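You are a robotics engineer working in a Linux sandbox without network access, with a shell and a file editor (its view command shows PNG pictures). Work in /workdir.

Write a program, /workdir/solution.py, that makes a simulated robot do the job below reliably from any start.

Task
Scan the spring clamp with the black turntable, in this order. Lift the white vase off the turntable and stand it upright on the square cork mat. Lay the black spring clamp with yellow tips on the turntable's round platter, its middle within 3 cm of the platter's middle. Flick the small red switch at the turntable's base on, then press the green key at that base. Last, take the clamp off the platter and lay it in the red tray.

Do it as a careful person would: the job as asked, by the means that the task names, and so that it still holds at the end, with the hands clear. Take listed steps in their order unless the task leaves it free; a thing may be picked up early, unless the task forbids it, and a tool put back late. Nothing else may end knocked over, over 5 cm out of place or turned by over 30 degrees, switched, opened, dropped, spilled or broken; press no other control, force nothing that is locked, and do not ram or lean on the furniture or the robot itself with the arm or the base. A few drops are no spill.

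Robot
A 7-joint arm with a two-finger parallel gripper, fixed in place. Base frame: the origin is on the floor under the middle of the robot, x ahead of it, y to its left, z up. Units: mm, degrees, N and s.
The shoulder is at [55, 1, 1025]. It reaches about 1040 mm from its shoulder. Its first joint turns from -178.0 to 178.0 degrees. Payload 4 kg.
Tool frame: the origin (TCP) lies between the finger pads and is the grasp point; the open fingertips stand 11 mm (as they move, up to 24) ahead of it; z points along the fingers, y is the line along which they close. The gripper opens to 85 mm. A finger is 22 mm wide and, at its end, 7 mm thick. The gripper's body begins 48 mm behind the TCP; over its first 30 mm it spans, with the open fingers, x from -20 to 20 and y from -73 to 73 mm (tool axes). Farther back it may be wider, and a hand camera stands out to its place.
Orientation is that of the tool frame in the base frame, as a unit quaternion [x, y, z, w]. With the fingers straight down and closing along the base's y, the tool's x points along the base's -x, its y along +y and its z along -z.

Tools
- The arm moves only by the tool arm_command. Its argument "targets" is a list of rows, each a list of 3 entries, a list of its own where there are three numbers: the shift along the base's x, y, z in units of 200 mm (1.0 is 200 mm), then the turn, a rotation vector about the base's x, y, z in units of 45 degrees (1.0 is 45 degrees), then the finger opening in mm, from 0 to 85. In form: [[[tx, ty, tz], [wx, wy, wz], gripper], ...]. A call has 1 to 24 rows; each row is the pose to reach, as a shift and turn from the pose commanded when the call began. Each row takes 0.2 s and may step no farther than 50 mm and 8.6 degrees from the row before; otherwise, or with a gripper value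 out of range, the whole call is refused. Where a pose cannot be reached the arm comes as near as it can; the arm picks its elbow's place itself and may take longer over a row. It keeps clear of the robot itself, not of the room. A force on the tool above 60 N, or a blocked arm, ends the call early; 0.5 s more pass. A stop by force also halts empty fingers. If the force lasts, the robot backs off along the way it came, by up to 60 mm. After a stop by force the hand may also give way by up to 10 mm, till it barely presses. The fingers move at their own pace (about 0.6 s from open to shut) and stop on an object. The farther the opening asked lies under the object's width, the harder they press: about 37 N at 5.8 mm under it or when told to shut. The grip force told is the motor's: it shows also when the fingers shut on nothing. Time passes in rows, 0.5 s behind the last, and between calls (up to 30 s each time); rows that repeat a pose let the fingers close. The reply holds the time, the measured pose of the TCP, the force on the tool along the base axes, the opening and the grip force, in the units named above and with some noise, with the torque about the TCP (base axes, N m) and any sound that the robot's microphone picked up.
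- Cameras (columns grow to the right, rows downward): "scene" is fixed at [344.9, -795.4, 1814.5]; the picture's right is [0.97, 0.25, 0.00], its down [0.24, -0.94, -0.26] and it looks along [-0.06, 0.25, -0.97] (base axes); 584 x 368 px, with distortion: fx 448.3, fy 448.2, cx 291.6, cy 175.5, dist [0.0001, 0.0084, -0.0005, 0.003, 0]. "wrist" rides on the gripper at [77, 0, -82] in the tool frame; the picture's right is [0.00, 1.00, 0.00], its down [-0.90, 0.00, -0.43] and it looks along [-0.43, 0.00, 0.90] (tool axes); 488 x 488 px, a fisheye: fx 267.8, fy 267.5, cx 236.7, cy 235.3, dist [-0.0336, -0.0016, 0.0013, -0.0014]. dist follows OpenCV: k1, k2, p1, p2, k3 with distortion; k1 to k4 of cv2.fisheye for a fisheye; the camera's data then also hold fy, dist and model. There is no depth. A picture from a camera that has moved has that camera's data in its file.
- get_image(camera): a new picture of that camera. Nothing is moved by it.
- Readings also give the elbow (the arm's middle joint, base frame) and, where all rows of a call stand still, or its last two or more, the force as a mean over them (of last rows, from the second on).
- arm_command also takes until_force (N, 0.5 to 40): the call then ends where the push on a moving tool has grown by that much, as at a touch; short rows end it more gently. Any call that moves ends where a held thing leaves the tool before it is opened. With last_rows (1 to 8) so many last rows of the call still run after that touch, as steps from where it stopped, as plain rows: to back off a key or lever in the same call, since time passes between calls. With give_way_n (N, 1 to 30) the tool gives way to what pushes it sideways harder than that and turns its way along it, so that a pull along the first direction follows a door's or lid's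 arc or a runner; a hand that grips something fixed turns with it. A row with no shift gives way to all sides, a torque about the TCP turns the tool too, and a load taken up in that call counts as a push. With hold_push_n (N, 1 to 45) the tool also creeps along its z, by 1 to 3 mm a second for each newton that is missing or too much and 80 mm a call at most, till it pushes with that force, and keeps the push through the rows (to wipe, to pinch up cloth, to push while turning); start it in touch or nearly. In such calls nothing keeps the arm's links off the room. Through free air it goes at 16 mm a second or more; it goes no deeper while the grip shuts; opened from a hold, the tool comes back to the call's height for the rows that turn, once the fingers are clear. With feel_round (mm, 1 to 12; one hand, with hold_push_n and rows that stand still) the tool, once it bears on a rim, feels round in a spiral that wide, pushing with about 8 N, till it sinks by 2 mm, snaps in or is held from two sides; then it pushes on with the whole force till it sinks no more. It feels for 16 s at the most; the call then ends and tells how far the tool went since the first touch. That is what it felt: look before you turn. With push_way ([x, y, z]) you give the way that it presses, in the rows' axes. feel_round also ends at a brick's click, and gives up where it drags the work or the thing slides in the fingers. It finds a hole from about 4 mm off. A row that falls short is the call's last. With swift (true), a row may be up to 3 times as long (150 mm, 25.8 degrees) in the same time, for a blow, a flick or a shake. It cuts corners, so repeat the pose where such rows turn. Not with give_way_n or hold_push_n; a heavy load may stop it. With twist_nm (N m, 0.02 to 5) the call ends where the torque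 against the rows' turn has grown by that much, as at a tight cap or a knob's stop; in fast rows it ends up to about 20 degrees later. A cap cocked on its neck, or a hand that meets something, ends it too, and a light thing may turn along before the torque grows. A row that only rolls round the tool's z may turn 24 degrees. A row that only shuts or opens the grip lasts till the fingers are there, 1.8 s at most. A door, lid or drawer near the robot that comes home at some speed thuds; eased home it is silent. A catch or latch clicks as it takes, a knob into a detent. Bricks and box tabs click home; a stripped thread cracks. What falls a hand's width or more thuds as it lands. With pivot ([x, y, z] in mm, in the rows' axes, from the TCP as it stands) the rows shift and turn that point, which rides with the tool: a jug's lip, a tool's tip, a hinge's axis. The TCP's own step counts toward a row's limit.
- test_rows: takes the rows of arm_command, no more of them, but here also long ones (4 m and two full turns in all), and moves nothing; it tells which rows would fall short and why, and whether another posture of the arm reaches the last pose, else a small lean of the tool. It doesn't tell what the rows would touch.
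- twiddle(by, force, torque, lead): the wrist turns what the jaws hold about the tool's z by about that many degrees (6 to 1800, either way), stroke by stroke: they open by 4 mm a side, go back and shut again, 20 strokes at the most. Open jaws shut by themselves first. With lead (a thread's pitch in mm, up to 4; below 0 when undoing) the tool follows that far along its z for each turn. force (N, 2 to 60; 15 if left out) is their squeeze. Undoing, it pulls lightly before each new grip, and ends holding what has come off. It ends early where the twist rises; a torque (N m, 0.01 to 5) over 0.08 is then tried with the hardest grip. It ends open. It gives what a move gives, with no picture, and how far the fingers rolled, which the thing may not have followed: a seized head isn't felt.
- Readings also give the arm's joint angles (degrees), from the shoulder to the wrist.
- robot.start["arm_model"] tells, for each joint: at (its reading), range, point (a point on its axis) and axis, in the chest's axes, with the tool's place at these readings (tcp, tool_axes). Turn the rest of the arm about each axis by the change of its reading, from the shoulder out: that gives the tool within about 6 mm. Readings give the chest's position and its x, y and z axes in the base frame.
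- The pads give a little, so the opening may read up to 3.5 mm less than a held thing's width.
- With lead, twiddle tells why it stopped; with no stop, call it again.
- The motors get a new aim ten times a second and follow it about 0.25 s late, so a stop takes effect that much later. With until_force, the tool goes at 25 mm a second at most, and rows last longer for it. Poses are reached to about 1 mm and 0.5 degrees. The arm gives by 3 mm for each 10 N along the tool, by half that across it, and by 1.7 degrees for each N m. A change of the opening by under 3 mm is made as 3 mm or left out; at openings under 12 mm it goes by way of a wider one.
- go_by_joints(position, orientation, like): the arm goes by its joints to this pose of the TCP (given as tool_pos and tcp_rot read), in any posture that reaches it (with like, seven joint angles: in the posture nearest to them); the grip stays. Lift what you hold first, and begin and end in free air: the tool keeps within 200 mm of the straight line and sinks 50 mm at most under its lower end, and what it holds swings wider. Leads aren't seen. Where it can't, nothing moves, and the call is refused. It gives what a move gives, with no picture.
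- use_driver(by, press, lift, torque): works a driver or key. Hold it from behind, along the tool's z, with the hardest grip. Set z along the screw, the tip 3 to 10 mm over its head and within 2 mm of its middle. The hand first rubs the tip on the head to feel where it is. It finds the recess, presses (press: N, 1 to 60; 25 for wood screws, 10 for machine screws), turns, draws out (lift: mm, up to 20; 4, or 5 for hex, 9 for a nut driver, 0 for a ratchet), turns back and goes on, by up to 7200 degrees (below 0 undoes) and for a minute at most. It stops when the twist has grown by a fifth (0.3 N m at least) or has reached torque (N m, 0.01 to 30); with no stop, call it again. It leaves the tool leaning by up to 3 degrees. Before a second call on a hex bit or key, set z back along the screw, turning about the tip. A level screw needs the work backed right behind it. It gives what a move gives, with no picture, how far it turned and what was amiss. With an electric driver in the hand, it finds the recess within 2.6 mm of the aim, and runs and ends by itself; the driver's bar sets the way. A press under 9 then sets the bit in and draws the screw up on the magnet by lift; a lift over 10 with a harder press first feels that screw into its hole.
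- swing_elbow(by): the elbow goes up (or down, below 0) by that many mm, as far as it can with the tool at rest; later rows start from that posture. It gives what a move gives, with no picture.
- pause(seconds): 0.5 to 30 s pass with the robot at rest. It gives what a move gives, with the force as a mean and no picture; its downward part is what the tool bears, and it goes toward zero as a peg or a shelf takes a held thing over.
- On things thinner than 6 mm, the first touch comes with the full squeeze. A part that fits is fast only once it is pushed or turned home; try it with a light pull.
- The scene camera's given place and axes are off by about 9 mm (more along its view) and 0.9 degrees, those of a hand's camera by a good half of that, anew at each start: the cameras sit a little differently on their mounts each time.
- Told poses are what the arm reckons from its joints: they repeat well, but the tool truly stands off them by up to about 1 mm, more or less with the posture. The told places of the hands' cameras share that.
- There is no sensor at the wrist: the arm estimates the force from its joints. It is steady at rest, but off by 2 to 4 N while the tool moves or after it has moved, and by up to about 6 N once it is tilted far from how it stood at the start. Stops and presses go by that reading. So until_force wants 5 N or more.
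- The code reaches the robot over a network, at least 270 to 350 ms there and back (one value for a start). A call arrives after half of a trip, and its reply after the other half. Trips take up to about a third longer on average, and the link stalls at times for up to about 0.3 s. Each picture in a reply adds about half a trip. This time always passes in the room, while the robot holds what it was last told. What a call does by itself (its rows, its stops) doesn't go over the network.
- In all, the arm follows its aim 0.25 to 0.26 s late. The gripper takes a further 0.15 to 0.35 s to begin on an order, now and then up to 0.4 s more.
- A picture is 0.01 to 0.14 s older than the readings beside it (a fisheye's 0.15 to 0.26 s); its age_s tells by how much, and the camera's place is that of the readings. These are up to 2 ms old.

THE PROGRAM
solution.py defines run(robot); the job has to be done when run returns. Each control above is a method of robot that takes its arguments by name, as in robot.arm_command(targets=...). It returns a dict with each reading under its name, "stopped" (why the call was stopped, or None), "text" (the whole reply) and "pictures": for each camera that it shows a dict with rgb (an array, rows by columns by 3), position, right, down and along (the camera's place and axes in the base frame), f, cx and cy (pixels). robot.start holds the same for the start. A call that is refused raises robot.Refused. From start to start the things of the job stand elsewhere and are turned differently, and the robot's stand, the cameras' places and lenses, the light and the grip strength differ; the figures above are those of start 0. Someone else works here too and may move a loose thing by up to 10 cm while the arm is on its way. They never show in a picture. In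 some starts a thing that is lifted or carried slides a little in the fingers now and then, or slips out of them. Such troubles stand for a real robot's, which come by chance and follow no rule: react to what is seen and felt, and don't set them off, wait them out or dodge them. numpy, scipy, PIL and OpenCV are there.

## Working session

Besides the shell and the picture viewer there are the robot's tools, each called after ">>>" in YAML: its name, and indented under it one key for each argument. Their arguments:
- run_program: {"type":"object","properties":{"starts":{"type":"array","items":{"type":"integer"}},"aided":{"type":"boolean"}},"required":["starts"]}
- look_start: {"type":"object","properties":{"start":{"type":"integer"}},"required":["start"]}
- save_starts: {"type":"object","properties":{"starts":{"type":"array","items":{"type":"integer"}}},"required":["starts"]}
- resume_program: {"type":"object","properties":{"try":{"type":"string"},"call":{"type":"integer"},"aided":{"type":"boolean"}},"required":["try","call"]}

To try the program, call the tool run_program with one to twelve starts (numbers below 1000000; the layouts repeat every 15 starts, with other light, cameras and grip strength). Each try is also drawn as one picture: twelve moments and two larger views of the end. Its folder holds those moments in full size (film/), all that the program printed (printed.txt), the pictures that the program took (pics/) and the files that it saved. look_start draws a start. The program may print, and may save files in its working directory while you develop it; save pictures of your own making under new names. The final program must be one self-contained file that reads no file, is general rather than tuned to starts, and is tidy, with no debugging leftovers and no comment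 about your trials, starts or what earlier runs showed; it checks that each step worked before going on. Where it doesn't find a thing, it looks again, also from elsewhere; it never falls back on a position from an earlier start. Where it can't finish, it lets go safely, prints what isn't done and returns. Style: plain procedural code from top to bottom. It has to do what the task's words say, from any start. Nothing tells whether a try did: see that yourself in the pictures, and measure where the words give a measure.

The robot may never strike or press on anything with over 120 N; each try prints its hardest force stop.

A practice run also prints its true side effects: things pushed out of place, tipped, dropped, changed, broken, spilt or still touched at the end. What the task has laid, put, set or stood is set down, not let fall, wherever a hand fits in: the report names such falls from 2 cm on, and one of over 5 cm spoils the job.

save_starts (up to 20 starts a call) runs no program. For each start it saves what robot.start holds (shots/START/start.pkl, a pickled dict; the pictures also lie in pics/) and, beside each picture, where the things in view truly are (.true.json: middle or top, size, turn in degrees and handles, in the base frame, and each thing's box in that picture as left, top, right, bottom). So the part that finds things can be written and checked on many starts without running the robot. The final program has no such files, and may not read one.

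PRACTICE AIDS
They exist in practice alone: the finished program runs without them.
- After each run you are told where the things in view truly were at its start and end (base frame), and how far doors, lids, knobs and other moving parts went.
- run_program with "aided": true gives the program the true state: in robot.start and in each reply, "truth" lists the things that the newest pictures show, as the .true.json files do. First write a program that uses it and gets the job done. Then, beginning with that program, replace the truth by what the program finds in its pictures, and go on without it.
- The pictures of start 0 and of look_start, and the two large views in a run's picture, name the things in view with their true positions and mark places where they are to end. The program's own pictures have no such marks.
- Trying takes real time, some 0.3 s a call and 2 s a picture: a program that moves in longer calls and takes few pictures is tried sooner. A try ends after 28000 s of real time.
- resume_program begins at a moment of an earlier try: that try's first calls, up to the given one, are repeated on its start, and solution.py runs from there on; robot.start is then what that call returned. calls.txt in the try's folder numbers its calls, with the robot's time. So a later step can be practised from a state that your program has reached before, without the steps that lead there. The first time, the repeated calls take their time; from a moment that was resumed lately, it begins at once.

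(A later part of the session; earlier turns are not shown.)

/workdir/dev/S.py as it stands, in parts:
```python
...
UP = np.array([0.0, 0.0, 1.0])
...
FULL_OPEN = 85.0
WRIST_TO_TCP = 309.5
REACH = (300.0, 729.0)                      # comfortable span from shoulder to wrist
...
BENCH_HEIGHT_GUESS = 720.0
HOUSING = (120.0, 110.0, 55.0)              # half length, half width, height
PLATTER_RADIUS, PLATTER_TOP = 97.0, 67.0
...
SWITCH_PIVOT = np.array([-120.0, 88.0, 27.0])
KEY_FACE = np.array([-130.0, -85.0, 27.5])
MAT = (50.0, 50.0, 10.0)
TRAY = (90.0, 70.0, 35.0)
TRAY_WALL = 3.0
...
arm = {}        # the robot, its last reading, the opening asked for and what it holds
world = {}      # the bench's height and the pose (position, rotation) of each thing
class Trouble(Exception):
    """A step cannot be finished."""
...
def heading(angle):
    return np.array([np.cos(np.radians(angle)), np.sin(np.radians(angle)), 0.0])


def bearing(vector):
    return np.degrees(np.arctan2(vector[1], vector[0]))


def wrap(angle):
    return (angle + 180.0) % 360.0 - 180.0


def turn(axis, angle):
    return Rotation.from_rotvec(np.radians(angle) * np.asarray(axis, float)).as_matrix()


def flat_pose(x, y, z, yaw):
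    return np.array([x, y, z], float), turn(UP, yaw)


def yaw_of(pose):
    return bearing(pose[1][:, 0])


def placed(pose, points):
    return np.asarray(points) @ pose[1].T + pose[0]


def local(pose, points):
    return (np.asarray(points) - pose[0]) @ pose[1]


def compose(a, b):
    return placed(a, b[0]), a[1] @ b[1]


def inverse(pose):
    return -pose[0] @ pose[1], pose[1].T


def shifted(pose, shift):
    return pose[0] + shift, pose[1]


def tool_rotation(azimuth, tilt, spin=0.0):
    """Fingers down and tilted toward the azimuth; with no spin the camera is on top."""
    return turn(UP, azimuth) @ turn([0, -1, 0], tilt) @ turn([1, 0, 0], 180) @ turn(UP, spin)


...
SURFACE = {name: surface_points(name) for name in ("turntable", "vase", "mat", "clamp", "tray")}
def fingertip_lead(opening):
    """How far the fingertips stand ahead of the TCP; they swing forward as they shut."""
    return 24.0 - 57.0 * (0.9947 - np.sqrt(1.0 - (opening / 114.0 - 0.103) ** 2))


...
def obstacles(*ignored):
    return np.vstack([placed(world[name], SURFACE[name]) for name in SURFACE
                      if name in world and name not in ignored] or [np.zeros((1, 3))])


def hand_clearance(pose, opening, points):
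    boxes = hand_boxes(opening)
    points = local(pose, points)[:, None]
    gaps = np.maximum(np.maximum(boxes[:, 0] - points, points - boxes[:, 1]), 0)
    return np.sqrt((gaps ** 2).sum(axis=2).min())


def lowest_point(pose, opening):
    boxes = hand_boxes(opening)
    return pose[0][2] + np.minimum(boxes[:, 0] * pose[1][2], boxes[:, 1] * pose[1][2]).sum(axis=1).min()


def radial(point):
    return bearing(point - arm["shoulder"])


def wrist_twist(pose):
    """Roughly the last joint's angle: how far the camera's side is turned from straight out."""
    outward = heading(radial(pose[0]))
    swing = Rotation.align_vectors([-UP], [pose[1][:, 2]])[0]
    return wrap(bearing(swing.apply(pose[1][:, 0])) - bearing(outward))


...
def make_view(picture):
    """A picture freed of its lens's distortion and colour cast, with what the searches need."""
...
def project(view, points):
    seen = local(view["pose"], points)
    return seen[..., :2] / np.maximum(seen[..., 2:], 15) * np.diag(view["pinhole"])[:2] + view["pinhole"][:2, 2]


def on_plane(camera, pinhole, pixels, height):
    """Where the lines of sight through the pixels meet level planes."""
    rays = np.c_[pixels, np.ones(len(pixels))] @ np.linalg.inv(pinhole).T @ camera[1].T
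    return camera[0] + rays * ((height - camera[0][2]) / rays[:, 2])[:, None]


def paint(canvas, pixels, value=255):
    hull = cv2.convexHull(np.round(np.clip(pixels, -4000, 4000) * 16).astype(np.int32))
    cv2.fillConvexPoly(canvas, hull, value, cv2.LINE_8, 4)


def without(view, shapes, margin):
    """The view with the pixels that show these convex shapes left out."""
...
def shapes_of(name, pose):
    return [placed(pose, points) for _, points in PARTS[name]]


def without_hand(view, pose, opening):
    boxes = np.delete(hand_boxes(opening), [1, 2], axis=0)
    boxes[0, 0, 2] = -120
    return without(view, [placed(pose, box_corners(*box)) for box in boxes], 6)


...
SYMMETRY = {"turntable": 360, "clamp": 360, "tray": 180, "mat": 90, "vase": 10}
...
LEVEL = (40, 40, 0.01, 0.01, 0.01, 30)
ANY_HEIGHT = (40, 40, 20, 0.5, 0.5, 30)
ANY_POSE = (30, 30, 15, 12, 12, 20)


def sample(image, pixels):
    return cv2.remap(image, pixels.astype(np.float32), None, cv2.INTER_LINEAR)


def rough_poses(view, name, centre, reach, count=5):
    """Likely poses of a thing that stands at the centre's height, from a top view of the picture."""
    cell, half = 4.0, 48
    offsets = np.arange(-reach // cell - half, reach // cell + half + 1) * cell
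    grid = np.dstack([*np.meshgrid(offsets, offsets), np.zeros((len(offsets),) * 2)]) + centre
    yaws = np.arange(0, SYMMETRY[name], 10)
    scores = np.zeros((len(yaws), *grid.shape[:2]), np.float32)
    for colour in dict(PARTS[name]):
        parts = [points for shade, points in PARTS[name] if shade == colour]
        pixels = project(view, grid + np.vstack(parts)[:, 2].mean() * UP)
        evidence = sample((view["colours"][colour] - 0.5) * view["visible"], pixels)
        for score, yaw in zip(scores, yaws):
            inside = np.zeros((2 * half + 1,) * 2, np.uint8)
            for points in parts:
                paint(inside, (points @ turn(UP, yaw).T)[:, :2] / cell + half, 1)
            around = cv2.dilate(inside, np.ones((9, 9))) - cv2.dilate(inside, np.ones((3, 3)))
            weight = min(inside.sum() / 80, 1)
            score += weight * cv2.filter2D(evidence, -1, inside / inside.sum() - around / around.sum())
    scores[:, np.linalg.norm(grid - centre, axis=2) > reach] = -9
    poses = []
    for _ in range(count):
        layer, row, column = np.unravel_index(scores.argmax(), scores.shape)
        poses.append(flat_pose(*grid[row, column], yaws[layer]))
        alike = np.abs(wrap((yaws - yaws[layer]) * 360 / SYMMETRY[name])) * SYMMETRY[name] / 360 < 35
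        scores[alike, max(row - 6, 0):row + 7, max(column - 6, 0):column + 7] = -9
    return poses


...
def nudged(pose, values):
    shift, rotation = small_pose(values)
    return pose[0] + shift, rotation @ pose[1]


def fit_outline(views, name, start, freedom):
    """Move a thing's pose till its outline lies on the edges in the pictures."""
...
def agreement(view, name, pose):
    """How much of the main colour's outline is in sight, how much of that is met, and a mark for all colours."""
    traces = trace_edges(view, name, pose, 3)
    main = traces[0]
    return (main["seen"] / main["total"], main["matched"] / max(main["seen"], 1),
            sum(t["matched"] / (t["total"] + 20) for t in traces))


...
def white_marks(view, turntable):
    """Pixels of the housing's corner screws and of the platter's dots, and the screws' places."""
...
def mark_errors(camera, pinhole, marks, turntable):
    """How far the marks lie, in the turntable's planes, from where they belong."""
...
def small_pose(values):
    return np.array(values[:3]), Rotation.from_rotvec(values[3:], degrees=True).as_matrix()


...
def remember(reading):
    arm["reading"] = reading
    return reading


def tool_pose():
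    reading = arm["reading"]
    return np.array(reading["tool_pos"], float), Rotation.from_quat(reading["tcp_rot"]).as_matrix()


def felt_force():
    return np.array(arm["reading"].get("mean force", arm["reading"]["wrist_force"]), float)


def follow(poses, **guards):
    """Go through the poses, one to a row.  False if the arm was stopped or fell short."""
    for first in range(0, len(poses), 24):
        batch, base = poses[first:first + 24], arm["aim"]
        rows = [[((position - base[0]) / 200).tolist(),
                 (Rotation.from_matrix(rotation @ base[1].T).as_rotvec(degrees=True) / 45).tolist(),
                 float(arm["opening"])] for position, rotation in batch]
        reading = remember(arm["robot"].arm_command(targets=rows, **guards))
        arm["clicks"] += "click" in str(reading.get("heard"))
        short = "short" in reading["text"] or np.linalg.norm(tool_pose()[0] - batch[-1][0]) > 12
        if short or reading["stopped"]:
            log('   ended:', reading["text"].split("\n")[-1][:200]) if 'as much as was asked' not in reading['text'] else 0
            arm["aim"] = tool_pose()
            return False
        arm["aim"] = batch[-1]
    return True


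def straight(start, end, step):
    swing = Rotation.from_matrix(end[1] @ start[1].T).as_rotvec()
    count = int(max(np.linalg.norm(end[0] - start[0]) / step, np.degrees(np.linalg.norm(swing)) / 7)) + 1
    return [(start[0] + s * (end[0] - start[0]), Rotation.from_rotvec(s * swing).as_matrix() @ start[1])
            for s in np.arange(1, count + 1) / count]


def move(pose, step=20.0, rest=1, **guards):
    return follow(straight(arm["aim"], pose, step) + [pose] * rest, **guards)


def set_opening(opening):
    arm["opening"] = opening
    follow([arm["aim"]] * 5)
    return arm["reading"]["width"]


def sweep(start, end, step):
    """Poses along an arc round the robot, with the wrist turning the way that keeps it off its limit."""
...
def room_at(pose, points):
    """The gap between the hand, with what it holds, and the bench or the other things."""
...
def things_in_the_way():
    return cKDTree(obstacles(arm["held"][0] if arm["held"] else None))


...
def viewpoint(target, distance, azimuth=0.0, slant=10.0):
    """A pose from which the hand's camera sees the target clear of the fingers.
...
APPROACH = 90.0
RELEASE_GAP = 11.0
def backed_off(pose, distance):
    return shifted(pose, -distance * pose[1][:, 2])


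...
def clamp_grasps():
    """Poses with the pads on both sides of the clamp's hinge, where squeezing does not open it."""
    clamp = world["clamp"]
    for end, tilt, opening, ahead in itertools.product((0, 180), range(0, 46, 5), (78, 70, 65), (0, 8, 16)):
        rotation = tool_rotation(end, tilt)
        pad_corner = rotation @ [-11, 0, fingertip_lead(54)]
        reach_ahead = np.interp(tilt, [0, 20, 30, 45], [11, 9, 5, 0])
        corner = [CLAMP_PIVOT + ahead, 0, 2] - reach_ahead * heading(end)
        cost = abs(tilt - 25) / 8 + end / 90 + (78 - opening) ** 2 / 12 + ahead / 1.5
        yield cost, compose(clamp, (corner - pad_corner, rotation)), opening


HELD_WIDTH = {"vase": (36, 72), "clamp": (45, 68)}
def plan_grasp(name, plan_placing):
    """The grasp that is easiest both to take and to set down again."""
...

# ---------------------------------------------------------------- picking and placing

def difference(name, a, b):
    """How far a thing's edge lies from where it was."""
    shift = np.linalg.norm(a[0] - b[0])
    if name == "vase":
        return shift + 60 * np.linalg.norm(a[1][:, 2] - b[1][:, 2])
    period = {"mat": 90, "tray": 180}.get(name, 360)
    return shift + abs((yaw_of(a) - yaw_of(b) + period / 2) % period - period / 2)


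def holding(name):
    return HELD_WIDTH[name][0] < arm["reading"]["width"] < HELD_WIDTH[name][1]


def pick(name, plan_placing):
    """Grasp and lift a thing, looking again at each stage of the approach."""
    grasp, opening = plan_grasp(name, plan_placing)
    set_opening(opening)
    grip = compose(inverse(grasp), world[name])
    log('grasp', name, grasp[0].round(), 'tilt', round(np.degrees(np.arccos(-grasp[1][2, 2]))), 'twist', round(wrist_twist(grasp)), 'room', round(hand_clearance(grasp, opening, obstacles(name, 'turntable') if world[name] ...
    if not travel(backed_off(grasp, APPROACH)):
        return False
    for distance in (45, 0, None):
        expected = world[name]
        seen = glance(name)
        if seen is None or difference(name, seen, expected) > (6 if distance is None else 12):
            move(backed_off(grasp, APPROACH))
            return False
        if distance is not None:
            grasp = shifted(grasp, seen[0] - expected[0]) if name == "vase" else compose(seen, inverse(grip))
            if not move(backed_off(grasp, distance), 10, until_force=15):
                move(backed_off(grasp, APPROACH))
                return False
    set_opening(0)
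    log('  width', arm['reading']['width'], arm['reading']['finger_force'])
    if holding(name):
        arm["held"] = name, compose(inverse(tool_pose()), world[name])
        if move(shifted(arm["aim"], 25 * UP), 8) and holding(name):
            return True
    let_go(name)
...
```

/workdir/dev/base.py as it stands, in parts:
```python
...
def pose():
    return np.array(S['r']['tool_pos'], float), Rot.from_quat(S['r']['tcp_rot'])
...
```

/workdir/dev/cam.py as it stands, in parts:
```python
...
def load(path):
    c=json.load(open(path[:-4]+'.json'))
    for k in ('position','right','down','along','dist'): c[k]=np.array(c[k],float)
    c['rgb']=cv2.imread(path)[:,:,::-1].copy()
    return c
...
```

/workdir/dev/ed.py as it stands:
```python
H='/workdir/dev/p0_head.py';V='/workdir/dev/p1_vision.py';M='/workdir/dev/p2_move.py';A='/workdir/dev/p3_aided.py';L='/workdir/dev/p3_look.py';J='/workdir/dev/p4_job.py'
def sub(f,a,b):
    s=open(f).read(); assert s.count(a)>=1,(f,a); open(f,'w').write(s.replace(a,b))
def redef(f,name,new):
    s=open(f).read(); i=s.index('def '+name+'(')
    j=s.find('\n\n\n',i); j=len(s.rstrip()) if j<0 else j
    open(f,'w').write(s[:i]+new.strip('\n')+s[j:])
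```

```bash
cd /workdir; cat > /tmp/ik.py <<'E'
import sys; sys.path.insert(0,'/workdir/dev')
from replay import *
from S import *
arm['shoulder']=np.array([60,0,1025.])
UPPER_ARM,FOREARM=420.8,314.4
def posture(pose):
    wrist = pose[0] - WRIST_TO_TCP * pose[1][:, 2] - arm["shoulder"]
    span = np.linalg.norm(wrist)
    rise = np.degrees(np.arcsin(wrist[2] / span))
    at_shoulder, at_wrist = (np.degrees(np.arccos(np.clip((span ** 2 + a ** 2 - b ** 2) / (2 * span * a), -1, 1)))
                             for a, b in ((UPPER_ARM, FOREARM), (FOREARM, UPPER_ARM)))
    forearm = tool_rotation(bearing(wrist), 90 + rise - at_wrist)
    a,b,c = Rotation.from_matrix(forearm.T @ pose[1]).as_euler("ZYZ", degrees=True)
    return np.array([bearing(wrist), 90-rise-at_shoulder, 0, at_shoulder+at_wrist, wrap(a+180),b,wrap(c+180)])
for r in ('runs/007_start2','runs/007_start5','runs/007_start0'):
    for i,d in enumerate(pickle.load(open(r+'/dump.pkl','rb'))):
        if i in (0,1,2,7,8,13,16,18,21,22,27): print(r[-2:],i,d['tag'][:4],np.round(d['reading']['joint angles']).astype(int),posture(d['tool']).round().astype(int))
E
python /tmp/ik.py; grep -h -e key -e MOVED runs/007_start{0,1,2,12}/log.txt | cut -c1-150 | head -30
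```

```text
t2 0 turn [ 25  42   4  67  29  63 -81] [ 23  42   0  67 -32  64  83]
t2 1 turn [-39  51 -50  65  12  60  56] [-17  42   0  66  32  64 -83]
t2 2 turn [  3  25   0 122   0 -12   0] [   3   25    0  122 -179   12  179]
t2 7 vase [ 3 48  0 89  6 -2 -6] [   3   48    0   89 -179    2  179]
t2 8 mat [-99  64 -64 123  42  13  44] [ -59   41    0  125   81   45 -159]
t2 13 clam [  3  50   8 100  42  16 -83] [ -2  50   0  99 -56  20  94]
t2 16 turn [  64   62   42   85   23   39 -105] [ 42  56   0  84 -64  59 132]
t2 18 turn [ 47  72  22  64  46  51 -27] [ 37  71   0  63 -68  61  35]
t2 21 turn [  66   68   48  106   24   15 -112] [ 35  57   0 105 -84  49 156]
t2 22 tray [-36  39 -16  96  27  22 -23] [-25  38   0  96  -1  20   1]
t2 27 tray [-28  61 -12  53  18  60 -39] [-24  60   0  53  -6  58  33]
t5 0 turn [ 70  54  38  49 -11  60 -40] [ 57  52   0  48 -26  62  57]
t5 1 turn [ 29  52   0  48 -25  61  57] [ 30  51   0  48  26  61 -57]
t5 2 turn [ 20  45 -35 111 -29 -33  44] [  43   39    0  112 -180   27  180]
t5 7 vase [ 55  56  17  72 -57  13  47] [46 55  0 72  1  8 -1]
t5 8 mat [ -4  52 -22  95 -47 -16  58] [  10   50    0   95  178   10 -179]
t5 13 clam [ 57  67  45  77 -49  28  -3] [ 35  60   0  76 -41  25  69]
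t5 16 clam [ 61  62  48  82 -48  29  -4] [ 37  54   0  81 -42  27  73]
t5 18 turn [ 55  68  37  43 -42  47  13] [44 66  0 42 -3 42  6]
t5 21 swit [103  81  74  70 -34  42 -58] [ 74  62   0  68 -64  55 116]
t5 22 turn [86 88 60 39 -7 50  9] [ 71  81   0  37 -64  60  15]
t5 27 clam [ 54  51  27  58 -28  51  15] [43 50  0 57  0 48  0]
t0 0 turn [-47  49 -12  55  38  61 -64] [-42  48   0  55 -27  58  60]
t0 1 turn [-88  56 -52  54  25  57  33] [-69  48   0  56  27  58 -59]
t0 2 turn [-48  38  11 117   9 -30 -13] [ -56   38    0  116 -180   30  180]
t0 7 vase [-63  60 -14  63  36  15 -28] [-57  59   0  64   0  13   0]
t0 8 mat [-64  43  21 121  24 -30 -29] [ -79   42    0  121  177   27 -179]
t0 13 clam [-64  58   1  81  39  19 -61] [-64  58   0  81 -42  19  63]
t0 16 turn [  2  64  49  90  14  19 -85] [-25  54   0  89 -80  45 130]
t0 18 turn [-12  73  32  67  45  31 -20] [-27  70   0  66 -81  48  34]
t0 21 turn [ -4  71  52 104  13  -4 -85] [ -36   58    0  103 -108   41  155]
t0 22 tray [-92  58 -15  54  18  44 -10] [-87  57   0  55  -1  43   1]
t0 27 tray [-67  78  30  33  20  44 -80] [-74  77   0  32 -55  50  90]
  key 2.5549162604201 -4.11 None [-5.3, 70.4, 51.5, 102.4, 13.1, -3.7, -84.2]
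  key 3.654916260420123 -4.890000000000001 click [-5.5, 70.4, 51.4, 102.3, 13.1, -3.7, -84.1]
  key 4.5549162604201 -5.54 None [-5.6, 70.4, 51.4, 102.1, 13.1, -3.6, -84.0]
  key 4.754916260420032 -8.77 None [-5.7, 70.3, 51.3, 102.0, 13.2, -3.5, -84.0]
  key 2.854916260419998 -2.3500000000000005 None [87.2, 59.4, 8.6, 96.6, 72.2, 45.1, -146.1]
  key 4.054916260420043 -2.83 click [87.0, 59.4, 8.6, 96.6, 72.2, 45.0, -146.0]
  key 4.754916260420032 -3.3000000000000007 None [87.0, 59.4, 8.7, 96.6, 72.4, 44.8, -146.0]
  key 4.9549162604200205 -6.19 None [86.9, 59.4, 8.6, 96.6, 72.3, 44.8, -145.8]
  key 5.054916260420043 -7.37 None [86.9, 59.4, 8.6, 96.6, 72.4, 44.7, -145.8]
  key 5.154916260420009 -9.469999999999999 None [86.8, 59.4, 8.6, 96.6, 72.3, 44.7, -145.7]
  key 3.3562476271936568 -2.764787514439401 click [64.0, 68.0, 48.3, 105.6, 24.3, 14.2, -110.7]
  key 4.063354408380205 -2.9981327522309615 None [63.9, 68.0, 48.3, 105.5, 24.3, 14.2, -110.7]
  key 4.487618477092119 -5.784133470105959 None [63.8, 68.0, 48.3, 105.5, 24.3, 14.2, -110.6]
  key 4.558329155210769 -7.764032457428291 None [63.8, 67.9, 48.3, 105.6, 24.4, 14.0, -110.5]
  key 4.62903983332944 -11.299566363361029 None [63.7, 67.9, 48.2, 105.5, 24.4, 14.0, -110.4]
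MOVED vase [ 510. -266.  739.] -> [ 514. -264.  730.] -130 -133 tool [ 445.5 -226.8  918.2] t 58.1
MOVED clamp [771. -33. 787.] -> [765. -64. 787.] 0 0 tool [639.  125.  820.1] t 123.5
  key 3.002694236600392 -3.2809754647055804 click [60.5, 70.5, 53.9, 112.9, 6.3, 1.3, -90.1]
  key 4.416907798973471 -3.4718942956259484 None [60.3, 70.5, 53.9, 112.8, 6.3, 1.1, -90.0]
  key 4.487618477092141 -5.854844148224613 None [60.2, 70.5, 53.8, 112.8, 6.3, 1.1, -89.9]
  key 4.6290398333294664 -8.555992052357224 None [60.2, 70.4, 53.8, 112.8, 6.4, 1.1, -89.9]
```

```bash
cd /workdir; cp -r dev /workdir/dev_backup_aided; cat > /tmp/e5.py <<'E'
import sys; sys.path.insert(0,'/workdir/dev')
from ed import *
# ---- head
sub(H,'WRIST_TO_TCP = 309.5','UPPER_ARM, FOREARM, WRIST_TO_TCP = 420.8, 314.4, 309.5')
redef(H,'strain','''
def posture(pose):
    """The joint angles that give a pose with the elbow up and the wrist bent the usual way."""
    wrist = pose[0] - WRIST_TO_TCP * pose[1][:, 2] - arm["shoulder"]
    span = np.linalg.norm(wrist)
    rise = np.degrees(np.arcsin(wrist[2] / span))
    at_shoulder, at_wrist = (np.degrees(np.arccos(np.clip((span ** 2 + a ** 2 - b ** 2) / (2 * span * a), -1, 1)))
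                             for a, b in ((UPPER_ARM, FOREARM), (FOREARM, UPPER_ARM)))
    hand = tool_rotation(bearing(wrist), 90 + rise - at_wrist).T @ pose[1]
    return np.array([bearing(wrist), 90 - rise - at_shoulder, 0, at_shoulder + at_wrist, -bearing(-hand[:, 2]),
                     np.degrees(np.arccos(np.clip(hand[2, 2], -1, 1))), bearing(hand[2])])


def strain(pose):
    """Zero for a pose that the arm reaches with ease, 100 and more where it does not reach it."""
    span = np.linalg.norm(pose[0] - WRIST_TO_TCP * pose[1][:, 2] - arm["shoulder"])
    twist = abs(wrist_twist(pose))
    beyond = max(REACH[0] - span, span - REACH[1], twist - 125)
    if beyond > 0:
        return 100.0 + beyond
    roll, bend = np.abs(posture(pose)[4:6])
    return max(beyond + 40, 0) / 6 + twist / 40 + max(roll - 70, 0) / 30 + max(20 - bend, 0) / 6
''')
# ---- move
sub(M,'''            log('   ended:', reading["text"].split("\\n")[-1][:200]) if 'as much as was asked' not in reading['text'] else 0
''','')
redef(M,'travel','''
def free_path(goal):
    """Poses to a goal in free air, rising as far as it takes to pass over the things on the way."""
    start, points = arm["aim"], things_in_the_way()
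    step = 25.0 if arm["held"] else 45.0
    for height in min(start[0][2], goal[0][2]) + np.arange(0, 300, 10):
        above = [shifted(pose, max(height - pose[0][2], 0) * UP) for pose in (start, goal)]
        across = sweep(*above, step)
        if all(room_at(pose, points) >= 20 for pose in above + across):
            break
    rise = straight(start, above[0], 20) if height > start[0][2] else []
    descent = straight(above[1], goal, 20) if height > goal[0][2] else []
    return rise + across + descent + [goal]


def aloft(pose):
    """The pose raised well over everything on the bench, and drawn in as far as the reach demands."""
    pose = shifted(pose, max(world["bench"] + 320 - pose[0][2], 0) * UP)
    outward = heading(radial(pose[0]))
    return min((shifted(pose, shift * outward) for shift in range(-200, 101, 20)),
               key=lambda moved: strain(moved) + np.linalg.norm(moved[0] - pose[0]) / 40)


def wound_up():
    return np.any(np.abs(arm["reading"]["joint angles"])[[2, 4, 6]] > [85, 135, 160])


def unwind(goal):
    """Rise clear of the things and go by the joints to high above the goal, in a plain posture."""
    robot = arm["robot"]
    try:
        remember(robot.swing_elbow(by=300))
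        arm["aim"] = tool_pose()
        high = aloft(arm["aim"])
        move(shifted(arm["aim"], min(high[0][2] - arm["aim"][0][2], 100) * UP))
        if move(high, 30):
            over = aloft(goal)
            like = posture(over)
            if abs(like[4]) > 90:
                like[4:] = wrap(like[4] + 180), -like[5], wrap(like[6] + 180)
            remember(robot.go_by_joints(position=over[0].tolist(), like=like.tolist(),
                                        orientation=Rotation.from_matrix(over[1]).as_quat().tolist()))
    except robot.Refused:
        pass
    arm["aim"] = tool_pose()


def travel(goal):
    """Go to a pose in free air, in a posture that leaves the joints room to work."""
    for attempt in range(3):
        arrived = follow(free_path(goal))
        arm["aim"] = tool_pose()
        if arm["reading"]["stopped"] or attempt == 2 or arrived and (attempt or not wound_up()):
            return arrived
        unwind(goal)
''')
# ---- vision
sub(V,'ANY_POSE = (30, 30, 15, 12, 12, 20)','ANY_POSE = (30, 30, 15, 12, 12, 20)\nIN_HAND = (5, 5, 5, 2, 2, 2)')
E
python /tmp/e5.py
cat > dev/p3_look.py <<'E'


# ---------------------------------------------------------------- looking

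LOOSE_THINGS = ("tray", "mat", "clamp", "vase")


def look(camera):
    view = make_view(arm["robot"].get_image(camera=camera)["pictures"][camera])
    if arm["held"]:
        world[arm["held"][0]] = compose(tool_pose(), arm["held"][1])
    if camera == "scene":
        return view
    view["pose"] = compose(view["told"], arm["camera error"])
    return without_hand(view, tool_pose(), arm["reading"]["width"])


def clear_sight(view, name):
    """The view less the vase and the clamp where they may hide the thing sought, and less
    the false edges that the turntable's marks would give the clamp's black arms."""
    others = [other for other in ("vase", "clamp") if other != name and other in world]
    view = without(view, [shape for other in others for shape in shapes_of(other, world[other])], 3)
    if name == "clamp" and "turntable" in world:
        dark = view["colours"]["dark"].copy()
        for shape in shapes_of("turntable", world["turntable"]):
            paint(dark, project(view, shape), 1)
        view["colours"] = dict(view["colours"], dark=dark)
    return view


def resting(name, pose):
    """The pose laid level on the surface that lies under it."""
    rise = 0.0
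    for support, (half_x, half_y, top) in (("mat", MAT), ("tray", (*TRAY[:2], TRAY_WALL)), ("turntable", HOUSING)):
        if name in ("vase", "clamp") and support in world:
            x, y = np.abs(local(world[support], pose[0])[:2])
            if x < half_x and y < half_y:
                rise = PLATTER_TOP if support == "turntable" and np.hypot(x, y) < PLATTER_RADIUS + 5 else top
    return flat_pose(*pose[0][:2], world["bench"] + rise, yaw_of(pose))


def difference(name, a, b):
    """About how far a thing's edge lies from where it was."""
    swing = 0 if name == "vase" else turn_between(name, yaw_of(a), yaw_of(b))
    return np.linalg.norm(a[0] - b[0]) + swing + 60 * np.linalg.norm(a[1][:, 2] - b[1][:, 2])


def best_fit(views, name, starts, freedom, least_met=0.6, least_in_sight=0.35):
    """The fit that the pictures bear out best, or None if they bear out none."""
    if name == "turntable":
        least_met -= 0.15           # its shadow blurs its lower edges
    best = 0, None
    for start in starts:
        pose = fit_outline(views, name, start, freedom)
        in_sight, met, marks = np.transpose([agreement(view, name, pose) for view in views])
        if in_sight.min() > least_in_sight and met.min() > least_met and marks.sum() > best[0]:
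            best = marks.sum(), pose
    return best[1]


def search(view, name, centre, reach):
    """Likely poses round a place, on the bench and on whatever else the thing may rest."""
    rises = (0, PLATTER_TOP) if name in ("vase", "clamp") else (0,)
    poses = [pose for rise in rises
             for pose in rough_poses(view, name, np.append(centre[:2], world["bench"] + rise), reach)]
    return [resting(name, pose) for pose in poses if abs(resting(name, pose)[0][2] - pose[0][2]) < 15]


def fit_marks(views, turntables, camera_freedom, turntable_freedom):
    """The camera's error and the turntable's pose that best explain the white marks, or None."""
    marks = [white_marks(view, turntable) for view, turntable in zip(views, turntables)]
    if sum(len(screws) + len(dots) / 2 for screws, _, dots in marks) < 3 * len(views):
        return None
    start = resting("turntable", turntables[0])

    def unpack(values):
        return (compose(arm["camera error"], small_pose(values[:6] * camera_freedom)),
                nudged(start, values[6:] * turntable_freedom))

    def errors(values):
        error, turntable = unpack(values)
        return np.concatenate([mark_errors(compose(view["told"], error), view["pinhole"], seen, turntable)
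                               for view, seen in zip(views, marks)] + [0.4 * values])

    fit = least_squares(errors, np.zeros(12), loss="soft_l1", f_scale=0.5)
    return unpack(fit.x) if np.median(np.abs(fit.fun[:-12])) < 0.8 else None


def update(view, name):
    """Find a thing in the hand's picture, where it was or as far off as someone may have moved it."""
    view, expected = clear_sight(view, name), world[name]
    pose = best_fit([view], name, [expected], LEVEL, 0.8, 0.08)
    if pose is None:
        pose = best_fit([view], name, [expected] + search(view, name, expected[0], 140), LEVEL)
    if pose is None:
        pose = best_fit([view], name, [expected], LEVEL, 0.55, 0.08)
        if pose is None or difference(name, pose, expected) > 5:
            return False
    if name == "turntable":
        fit = fit_marks([view], [pose], 0.001, (5, 5, 0.01, 0.01, 0.01, 1))
        pose = pose if fit is None else fit[1]
    world[name] = pose
    return True


def update_grip(view):
    """Allow for how the held thing has slid in the fingers."""
    name = arm["held"][0]
    pose = best_fit([clear_sight(view, name)], name, [world[name]], IN_HAND, 0.6, 0.08)
    if pose is not None and difference(name, pose, world[name]) > 4:
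        world[name] = pose
        arm["held"] = name, compose(inverse(tool_pose()), pose)


def update_neighbours(view, name):
    for other in LOOSE_THINGS:
        if other != name and other in world and not (arm["held"] and arm["held"][0] == other):
            near = np.linalg.norm(world[other][0] - view["pose"][0]) < 400
            if near and agreement(clear_sight(view, other), other, world[other])[0] > 0.8:
                update(view, other)


def spot(view, name, centre, reach):
    """Find a thing roughly, anywhere round a place."""
    if name == "vase" and name not in world:
        centre, reach = world["turntable"][0], 140
    view = clear_sight(view, name)
    pose = best_fit([view], name, search(view, name, centre, reach), ANY_HEIGHT, 0.75)
    if pose is not None:
        world[name] = resting(name, pose)
    return pose is not None


def hunt(name):
    """Seek a thing all over: with the fixed camera, then with both from several places of the arm."""
    scene = look("scene")
    if spot(scene, name, arm["shoulder"], 1050):
        return
    middle = on_plane(scene["pose"], scene["pinhole"], [scene["pinhole"][:2, 2]], world["bench"])[0]
    direction = radial(world["turntable"][0] if "turntable" in world else middle)
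    for swing in (0, -35, 35, -70, 70):
        target = arm["shoulder"] + 620 * heading(direction + swing)
        target[2] = world["bench"]
        travel(viewpoint(target, 470))
        if spot(look("wrist"), name, target, 450) or spot(look("scene"), name, arm["shoulder"], 1050):
            return
    if name not in world:
        raise Trouble(f"the {name} is nowhere to be seen")


def locate(name):
    """Look at a thing from close by; where it does not seem to lie level, also from a second side."""
    for attempt in range(4):
        if attempt or name not in world:
            hunt(name)
        views = []
        for azimuth, slant in ((0, 10), (45 if attempt % 2 else -45, 25)):
            target = world[name][0] + SURFACE[name][:, 2].mean() * UP
            travel(viewpoint(target, (300 if name == "turntable" else 240) + 30 * attempt, azimuth, slant))
            view = look("wrist")
            world[name] = resting(name, world[name])
            found = update(view, name)
            views.append(clear_sight(view, name))
            if found and (name not in ("vase", "clamp") or agreement(views[-1], name, world[name])[1] > 0.72):
                update_neighbours(view, name)
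                return
        starts = [world[name]] + rough_poses(view, name, world[name][0], 140)
        pose = best_fit(views, name, starts, ANY_POSE if name in ("vase", "clamp") else LEVEL)
        if pose is not None:
            level = resting(name, pose)
            world[name] = level if difference(name, pose, level) < 8 else pose
            return
    raise Trouble(f"the {name} cannot be made out")


def calibrate():
    """See the turntable from four sides: that gives its pose, the bench's height and the camera's error."""
    views, turntables = [], []
    for azimuth, slant, distance, aside in ((-55, 15, 300, 60), (0, -5, 260, 0), (55, 15, 300, -60), (20, 38, 290, 0)):
        centre = world["turntable"][0] + PLATTER_TOP * UP
        travel(viewpoint(centre + aside * heading(radial(centre) + azimuth + 90), distance, azimuth, slant))
        view = clear_sight(look("wrist"), "turntable")
        pose = best_fit([view], "turntable", search(view, "turntable", centre, 140), ANY_HEIGHT)
        if pose is not None:
            views.append(view)
            turntables.append(pose)
            world["turntable"] = resting("turntable", pose)
    fit = len(views) > 2 and fit_marks(views, turntables, (4, 4, 8, 0.5, 0.5, 0.5), (40, 40, 3, 0.01, 0.01, 10))
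    if fit:
        arm["camera error"], world["turntable"] = fit
        world["bench"] = world["turntable"][0][2]
    return bool(fit)


def survey():
    hunt("turntable")
    scene = look("scene")
    for name in LOOSE_THINGS:
        spot(scene, name, arm["shoulder"], 1050)
    for _ in range(3):
        if calibrate():
            break
        hunt("turntable")
    else:
        raise Trouble("the turntable cannot be made out")
    for name in ("tray", "clamp", "mat"):
        locate(name)


def switch_is_on(view):
    """Whether the lever's red tip stands up, and no longer down."""
    tips = placed(world["turntable"], [SWITCH_PIVOT + turn([0, 1, 0], angle) @ [-22, 0, 0] for angle in (-25, 25)])
    down, up = sample(cv2.blur(view["colours"]["red"], (3, 3)), project(view, tips)[None])[0]
    return up > 0.5 > down
E
python - <<'E'
import sys; sys.path.insert(0,'/workdir/dev')
from ed import *
sub(V,'''def rough_poses(''','''def turn_between(name, a, b):
    """The smallest turn that takes a thing from one heading to one that looks like the other."""
    period = SYMMETRY[name]
    return np.abs((a - b + period / 2) % period - period / 2)


def rough_poses(''')
sub(V,'''        alike = np.abs(wrap((yaws - yaws[layer]) * 360 / SYMMETRY[name])) * SYMMETRY[name] / 360 < 35
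''','''        alike = turn_between(name, yaws, yaws[layer]) < 35
''')
s=open(J).read()
s=s[:s.index('# ---------------------------------------------------------------- picking and placing')]+'''# ---------------------------------------------------------------- picking and placing

def holding(name):
    return HELD_WIDTH[name][0] < arm["reading"]["width"] < HELD_WIDTH[name][1]


def slipped(name):
    return "left the tool" in str(arm["reading"]["stopped"]) or not holding(name)


def pick(name, plan_placing):
    """Grasp and lift a thing, looking again at each stage of the approach."""
    grasp, opening = plan_grasp(name, plan_placing)
    set_opening(opening)
    grip = compose(inverse(grasp), world[name])
    if not travel(backed_off(grasp, APPROACH)):
        return False
    for distance in (45, 0, None):
        expected = world[name]
        steady = update(look("wrist"), name) and difference(name, world[name], expected) < (12 if distance else 7)
        if steady and distance is not None:
            shift = world[name][0] - expected[0]
            grasp = shifted(grasp, shift) if name == "vase" else compose(world[name], inverse(grip))
            steady = move(backed_off(grasp, distance), 10, until_force=15)
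        if not steady:
            move(backed_off(grasp, APPROACH), 15)
            return False
    set_opening(0)
    if holding(name):
        arm["held"] = name, compose(inverse(tool_pose()), world[name])
        arm["taken from"] = tool_pose()
        move(shifted(arm["aim"], 25 * UP), 8)
        if not slipped(name):
            return True
    let_down(name)
    return False


def lower_until_touch(goal, name):
    """Lower the held thing till something bears it, and tell how far above the goal that was."""
    floor = resting(name, compose(goal, arm["held"][1]))[0][2]
    depth = 14 if name == "vase" else max(lowest_point(goal, arm["reading"]["width"]) - floor, 0) + 8
    near, deepest = shifted(goal, 14 * UP), shifted(goal, -depth * UP)
    for _ in range(4):
        before = felt_force()
        path = straight(arm["aim"], near, 6) if arm["aim"][0][2] > near[0][2] else []
        ended = follow(path + straight(path[-1] if path else arm["aim"], deepest, 1.5), until_force=9)
        height = tool_pose()[0][2] - goal[0][2]
        if ended or slipped(name) or height < 3 or felt_force()[2] - before[2] > 1.5:
            break
    return height


def let_go(name):
    """Open the fingers and draw them back the way they came."""
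    if arm["held"]:
        world[name] = resting(name, compose(tool_pose(), arm["held"][1]))
    arm["held"] = None
    set_opening(FULL_OPEN if name == "vase" else np.clip(arm["reading"]["width"] + RELEASE_GAP, 68, FULL_OPEN))
    move(backed_off(arm["aim"], APPROACH), 15)


def let_down(name):
    """Give a grasp up on the spot; whatever is still between the fingers is lowered first."""
    set_opening(0)
    if arm["held"] and holding(name):
        pose = compose(tool_pose(), arm["held"][1])
        lower_until_touch(shifted(tool_pose(), resting(name, pose)[0] - pose[0]), name)
    let_go(name)


def set_down(name, support, plan_placing):
    """Carry the held thing to its support, making sure to the last of both the support and the grip."""
    hover = {"mat": 24, "turntable": 24, "tray": 55}[support]
    looked_again = False
    for attempt in range(8):
        cost, goal = plan_placing(arm["held"][1])
        if cost >= 100:
            break
        arrived = travel(shifted(goal, hover * UP))
        if slipped(name):
            return let_down(name)
        if not arrived:
            continue
        view = look("wrist")
        expected = world[support], world[name]
        update_grip(view)
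        if not update(view, support) and not looked_again:
            locate(support)
            looked_again = True
        elif difference(support, world[support], expected[0]) < 7 and (world[name] is expected[1] or attempt > 3):
            if lower_until_touch(goal, name) < 12 or attempt > 4 or slipped(name):
                return let_go(name)
            move(shifted(goal, (hover + 10) * UP), 8)
    raise Trouble(f"the hand finds no way to set the {name} down on the {support}")


def transfer(name, support, plan_placing, in_place):
    """Bring a thing to its support, till it is seen to lie there."""
    for _ in range(10):
        locate(name)
        if in_place():
            return
        if pick(name, plan_placing):
            set_down(name, support, plan_placing)
    raise Trouble(f"the {name} does not stay on the {support}")


def vase_on_mat():
    foot = local(world["mat"], world["vase"][0])
    return world["vase"][1][2, 2] > 0.98 and np.abs(foot[:2]).max() < 25


def clamp_on_platter(tolerance=8):
    middle = local(world["turntable"], world["clamp"][0])
    return np.hypot(*middle[:2]) < tolerance and middle[2] > HOUSING[2]


def clamp_in_tray():
    points = local(world["tray"], placed(world["clamp"], SURFACE["clamp"]))
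    return np.all(np.abs(points[:, :2]) < np.array(TRAY[:2]) + 2) and points[:, 2].max() < TRAY[2] + 8


# ---------------------------------------------------------------- the controls

def look_at_controls():
    """Fix the turntable's pose from in front of it, and return that view."""
    set_opening(FULL_OPEN)
    for _ in range(3):
        expected = world["turntable"]
        target = placed(expected, [-100, 20, 40])
        travel(viewpoint(target, 210, wrap(yaw_of(expected) - radial(target)), 35))
        view = look("wrist")
        if not update(view, "turntable"):
            locate("turntable")
        elif difference("turntable", world["turntable"], expected) < 25:
            return view
    raise Trouble("the turntable's controls cannot be made out")


def flick_lever(depth):
    """Slip one fingertip under the lever, with the hand on its side, and lift till it snaps over."""
    turntable = world["turntable"]
    inward = turntable[1][:, 0]
    fingertip = placed(turntable, SWITCH_PIVOT + [depth - 16, 0, -21.5])
    options = []
    for spin in (-90, 90):
        rotation = tool_rotation(yaw_of(turntable), 55, spin)
        edge = rotation @ [0, -np.sign(rotation[2, 1]) * FULL_OPEN / 2, fingertip_lead(FULL_OPEN)]
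        options.append((fingertip - edge, rotation))
    under = min(options, key=lambda pose: abs(wrist_twist(pose)))
    before = shifted(under, -18 * inward + 3 * UP)
    if not travel(backed_off(before, 50)):
        return
    if move(before, 10, until_force=15):
        move(under, 3, until_force=10)
        clicks = arm["clicks"]
        for lift in (6, 10, 13, 16, 19, 22):
            if not move(shifted(under, lift * UP - 0.2 * min(lift, 14) * inward), 2) or arm["clicks"] > clicks:
                break
        move(shifted(tool_pose(), -20 * inward - 4 * UP), 6)
    move(backed_off(before, 60))


def push_key():
    """Push the key straight in with the tips of the shut fingers.  True if it clicked."""
    set_opening(0)
    turntable = world["turntable"]
    inward = turntable[1][:, 0]
    rotation = tool_rotation(yaw_of(turntable), 50)
    touching = placed(turntable, KEY_FACE) - rotation @ [11, 0, fingertip_lead(0)], rotation
    before = shifted(touching, -8 * inward)
    if not travel(backed_off(before, 40)):
        return False
    clicks = arm["clicks"]
    moved = update(look("wrist"), "clamp") and not clamp_on_platter(15)
    if not moved and move(before, 10, rest=2, until_force=15):
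        unloaded = felt_force()
        for depth in np.arange(1, 14, 1.5):
            move(shifted(touching, depth * inward), 2, rest=2)
            if (unloaded - felt_force()) @ inward > (8 if arm["clicks"] > clicks else 14):
                break
        move(shifted(before, -15 * inward), 8)
    move(backed_off(before, 60))
    return arm["clicks"] > clicks


# ---------------------------------------------------------------- the job

def stand_vase_on_mat():
    transfer("vase", "mat", plan_vase_placing, vase_on_mat)


def lay_clamp_on_platter():
    transfer("clamp", "turntable", plan_platter_placing, clamp_on_platter)


def ready_to_scan():
    """A view of the controls, with the clamp seen to lie in the platter's middle still."""
    view = look_at_controls()
    if not (update(view, "clamp") and clamp_on_platter(10)):
        lay_clamp_on_platter()
        view = look_at_controls()
    return view


def switch_on():
    for depth in (0, 2, 4, 1):
        if switch_is_on(ready_to_scan()):
            return
        flick_lever(depth)
    if not switch_is_on(look_at_controls()):
        raise Trouble("the switch does not stay on")


def press_key():
    for attempt in range(4):
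        if attempt:
            ready_to_scan()
        if push_key():
            return
    raise Trouble("the key does not click")


def lay_clamp_in_tray():
    set_opening(FULL_OPEN)
    transfer("clamp", "tray", plan_tray_placing, clamp_in_tray)


STEPS = (("finding the things", survey),
         ("standing the vase on the mat", stand_vase_on_mat),
         ("laying the clamp on the platter", lay_clamp_on_platter),
         ("flicking the switch on", switch_on),
         ("pressing the key", press_key),
         ("laying the clamp in the tray", lay_clamp_in_tray),
         ("checking that the vase still stands on the mat", stand_vase_on_mat))


def withdraw():
    """Put back whatever is still held, and raise the hand clear."""
    if arm["held"]:
        name = arm["held"][0]
        travel(shifted(arm["taken from"], 25 * UP))
        let_down(name)
    travel(aloft(arm["aim"]))


def run(robot):
    arm.update(robot=robot, reading=robot.start, opening=FULL_OPEN, held=None, clicks=0)
    arm["shoulder"] = np.array(robot.start["chest position"]) + [*robot.start["arm_model"]["point"][0][:2], 0]
    arm["aim"], arm["camera error"] = tool_pose(), small_pose(np.zeros(6))
    world.clear()
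    world["bench"] = BENCH_HEIGHT_GUESS
    for index, (_, step) in enumerate(STEPS):
        try:
            step()
        except (Trouble, robot.Refused) as trouble:
            print(f"Stopped: {trouble}.  Not done: {'; '.join(title for title, _ in STEPS[index:])}.")
            break
    else:
        print("Done: the vase stands on the mat, the clamp was scanned and lies in the tray.")
    withdraw()
'''
open(J,'w').write(s)
sub(J,'''        yield cost, compose(clamp, (corner - pad_corner, rotation)), opening''','''        pose = compose(clamp, (corner - pad_corner, rotation))
        yield cost, shifted(pose, max(floor + 1.5 - lowest_point(pose, 54), 0) * UP), opening''')
sub(J,'''    clamp = world["clamp"]
    for end''','''    clamp = world["clamp"]
    floor = resting("clamp", clamp)[0][2]
    for end''')
E
cat > dev/p9_debug.py <<'E'


# ================================================================ DEBUG (practice builds only)
import pickle, time as _time
_NAMES = dict(vase='plaster vase model', mat='cork box liner', clamp='spring clamp', tray='reject tray', turntable='scanner platter')
_D = dict(dump=[], truth=None, depth=0)
def log(*a):
    print('%6.1f' % arm['reading']['time'], ' ' * _D['depth'], *a, file=open('log.txt', 'a'))
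def _true(name):
    T = _D['truth'] or []
    for t in T:
        if t['name'] == _NAMES[name]:
            if name == 'turntable':
                tt = [k for k in T if k['name'] == 'scanner turntable']
                return flat_pose(t['top'][0], t['top'][1], 720, (tt[0]['yaw'] if tt else t['yaw']) + 90), 0
            c = np.array(t['centre']); z = t['foot_top_z'][0]
            if name == 'clamp':
                c = c - 21 * heading(t['yaw'] + 90); z = t['centre'][2] - 12
            return flat_pose(c[0], c[1], z, t['yaw']), t['tilt']
def _show(name):
    if name not in world: return 'none'
    p = world[name]; s = '%s yaw %.0f tilt %.0f' % (p[0].round(1), yaw_of(p), np.degrees(np.arccos(min(p[1][2, 2], 1))))
    t = _true(name)
    if t: s += ' ERR %s %.1f tt %s' % ((p[0] - t[0][0]).round(1), 0 if name == 'vase' else turn_between(name, yaw_of(p), yaw_of(t[0])), t[1])
    return s
class _Spy:
    def __init__(self, robot): self.robot = robot
    def __getattr__(self, key):
        item = getattr(self.robot, key)
        if key in ('start', 'Refused'): return item
        def call(**kw):
            try: r = item(**kw)
            except self.robot.Refused as e:
                log('REFUSED', key, e); raise
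            if key == 'get_image':
                _D['truth'] = r.get('truth')
                pic = dict(r['pictures'][kw['camera']]); pic['rgb'] = cv2.imencode('.jpg', pic['rgb'], [1, 97])[1]
                _D['dump'].append(dict(cam=pic, truth=r.get('truth'), tool=tool_pose(), width=arm['reading']['width'], held=arm['held'], world=dict(world), error=arm['camera error']))
                log('pic', len(_D['dump']) - 1, kw['camera'])
            else:
                if key != 'arm_command': log('POSTURE', key, np.round(r['joint angles']))
                if r.get('stopped'): log('stop:', r['stopped'][:90], r['wrist_force'], r['tool_pos'], r['width'])
                if 'short' in r['text']: log('SHORT', [l for l in r['text'].split('\n') if 'short' in l][0][-120:], np.round(r['joint angles']))
                if r.get('heard'): log('heard', r['heard'])
            return r
        return call
def _wrap(name, after):
    inner = globals()[name]
    def outer(*a, **k):
        _D['depth'] += 1
        try: r = inner(*a, **k)
        finally: _D['depth'] -= 1
        s = after(r, *a)
        if s: log(name, s)
        return r
    globals()[name] = outer
_wrap('update', lambda r, v, n: '%s %s q%s %s' % (n, 'ok' if r else 'NOTFOUND', np.round(agreement(clear_sight(v, n), n, world[n])[:2], 2), _show(n)))
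_wrap('update_grip', lambda r, v: _show(arm['held'][0]) + ' q%s w %s' % (np.round(agreement(clear_sight(v, arm['held'][0]), arm['held'][0], world[arm['held'][0]])[:2], 2), arm['reading']['width']))
_wrap('spot', lambda r, v, n, *a: '%s %s %s' % (n, 'ok' if r else 'NOTFOUND', _show(n)))
_wrap('locate', lambda r, n: n + ' ' + _show(n))
_wrap('calibrate', lambda r: '%s %s cam %s' % (r, _show('turntable'), arm['camera error'][0].round(1)))
_wrap('travel', lambda r, g: '%s %s %s elbow z %.0f' % ('ok' if r else 'FAILED', tool_pose()[0].round(), np.round(arm['reading']['joint angles']).astype(int), arm['reading']['elbow'][2]))
_wrap('plan_grasp', lambda r, n, p: '%s %s open %s tilt %.0f twist %.0f room %.0f' % (n, r[0][0].round(), r[1], np.degrees(np.arccos(-r[0][1][2, 2])), wrist_twist(r[0]), hand_clearance(r[0], r[1], obstacles(n, 'turntable') if world[n][0][2] > 770 else obstacles(n))))
_wrap('pick', lambda r, n, p: '%s %s w %s f %s' % (n, 'ok' if r else 'FAILED', arm['reading']['width'], arm['reading']['finger_force']))
_wrap('lower_until_touch', lambda r, g, n: '%s height %.1f lean %.0f force %s' % (n, r, np.degrees(np.arccos(min(1, compose(g, arm['held'][1])[1][2, 2]))), felt_force()))
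_wrap('switch_is_on', lambda r, v: str(r))
_wrap('push_key', lambda r: str(r))
_wrap('let_down', lambda r, n: 'LETDOWN ' + n)
_wrap('move', lambda r, *a: '%s %s' % (tool_pose()[0].round(1), felt_force()) if len(a) > 1 and a[1] <= 3 else None)
_run = run
def run(robot):
    t0 = _time.process_time()
    try: _run(_Spy(robot))
    finally:
        log('END cpu %.0f' % (_time.process_time() - t0))
        pickle.dump(_D['dump'], open('dump.pkl', 'wb'))
E
cat > dev/mk.sh <<'E'
cd /workdir/dev; cat p0_head.py p1_vision.py p2_move.py p3_look.py p4_job.py > S.py
if [ "$1" = final ]; then cp S.py ../solution.py; else cat S.py p9_debug.py > ../solution.py; fi
python -m pyflakes S.py 2>/dev/null; python -c "import sys; sys.path.insert(0,'/workdir'); import solution"
E
sh dev/mk.sh; cp /tmp/cal.pkl dev/; python - <<'E'
import sys,pickle; sys.path.insert(0,'/workdir/dev')
from S import *
arm['shoulder']=np.array([60,0,1025.])
for i,d in enumerate(pickle.load(open('/workdir/runs/007_start5/dump.pkl','rb'))[:2]+pickle.load(open('/workdir/runs/007_start0/dump.pkl','rb'))[13:14]): print(np.round(d['reading']['joint angles']),posture(d['tool']).round())
E
```

```text
[ 70.  54.  38.  49. -11.  60. -40.] [ 57.  52.   0.  48.  26.  62. -57.]
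[ 29.  52.  -0.  48. -25.  61.  57.] [ 30.  51.   0.  48. -26.  61.  57.]
[-64.  58.   1.  81.  39.  19. -61.] [-64.  58.   0.  81.  42.  19. -63.]
```

>>> run_program:
  starts: [9,4]
  aided: true

```text
start 9: the program ran to its end; ended at 291 s after 142 calls; force stops 0; side effects: none; picture: runs/009_start9/film.png
truly, at the start (base frame, mm): plaster vase model middle [822.0, 101.0, 837.0], turned 133.0 degrees; cork box liner middle [419.0, -175.0, 725.0], turned 7.0 degrees; spring clamp middle [543.0, -91.0, 732.0], turned -45.0 degrees; scanner platter top [771.0, 106.0, 787.0], turned -135.0 degrees; scanner turntable power switch middle [739.0, 262.0, 742.0], turned to -0.0 degrees (shut 0.0, open 50.0); scanner turntable scan key middle [622.0, 135.0, 748.0], slid to -0.0 (shut 0.0, open 4.0); reject tray middle [607.0, -298.0, 737.0], turned -146.0 degrees
truly, at the end (base frame, mm): plaster vase model middle [405.0, -181.0, 780.0], turned -171.0 degrees; cork box liner middle [419.0, -175.0, 725.0], turned 7.0 degrees; spring clamp middle [604.0, -282.0, 736.0], turned 28.0 degrees; scanner platter top [771.0, 106.0, 787.0], turned -134.0 degrees; scanner turntable power switch middle [739.0, 262.0, 753.0], turned to 50.0 degrees (shut 0.0, open 50.0); scanner turntable scan key middle [622.0, 135.0, 748.0], slid to -0.0 (shut 0.0, open 4.0); reject tray middle [607.0, -298.0, 737.0], turned -146.0 degrees
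truly, parts that move: scanner turntable power switch turns from 0 (shut) to 50 (open) degrees: -0 at the start, -0 to 50 on the way, 50 at the end; scanner turntable scan key slides from 0 (shut) to 4 (open) mm: -0 at the start, -0 to 4 on the way, -0 at the end; scanner turntable platter turns from 0 (shut) to 360 (open) degrees: 0 at the start, 0 to 1.3 on the way, 1 at the end; laser welder emergency stop slides from 0 (shut) to 8 (open) mm: 0 at the start, 0 to 0 on the way, 0 at the end
Done: the vase stands on the mat, the clamp was scanned and lies in the tray.

start 4: the program ran to its end; ended at 258 s after 127 calls; force stops 0; side effects: none; picture: runs/009_start4/film.png
truly, at the start (base frame, mm): plaster vase model middle [599.0, 504.0, 837.0], turned 22.0 degrees; cork box liner middle [505.0, 165.0, 725.0], turned -144.0 degrees; spring clamp middle [588.0, 343.0, 732.0], turned 0.0 degrees; scanner platter top [570.0, 520.0, 787.0], turned -90.0 degrees; scanner turntable power switch middle [437.0, 608.0, 742.0], turned to -0.0 degrees (shut 0.0, open 50.0); scanner turntable scan key middle [444.0, 435.0, 748.0], slid to -0.0 (shut 0.0, open 4.0); reject tray middle [758.0, 160.0, 737.0], turned -145.0 degrees; scanner turntable platter middle [570.0, 520.0, 782.0], turned to 0.0 degrees (shut 0.0, open 360.0); scanner turntable middle [570.0, 520.0, 747.0], turned -90.0 degrees
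truly, at the end (base frame, mm): plaster vase model middle [505.0, 167.0, 780.0], turned 87.0 degrees; cork box liner middle [505.0, 165.0, 725.0], turned -144.0 degrees; spring clamp middle [755.0, 174.0, 736.0], turned 30.0 degrees; scanner platter top [570.0, 520.0, 787.0], turned -90.0 degrees; scanner turntable power switch middle [437.0, 608.0, 753.0], turned to 50.0 degrees (shut 0.0, open 50.0); scanner turntable scan key middle [444.0, 435.0, 748.0], slid to -0.0 (shut 0.0, open 4.0); reject tray middle [758.0, 160.0, 737.0], turned -145.0 degrees
truly, parts that move: scanner turntable power switch turns from 0 (shut) to 50 (open) degrees: -0 at the start, -0 to 50 on the way, 50 at the end; scanner turntable scan key slides from 0 (shut) to 4 (open) mm: -0 at the start, -0 to 4 on the way, -0 at the end; scanner turntable platter turns from 0 (shut) to 360 (open) degrees: 0 at the start, -0.3 to 0.1 on the way, -0.1 at the end; laser welder emergency stop slides from 0 (shut) to 8 (open) mm: 0 at the start, 0 to 0 on the way, 0 at the end
Done: the vase stands on the mat, the clamp was scanned and lies in the tray.
```

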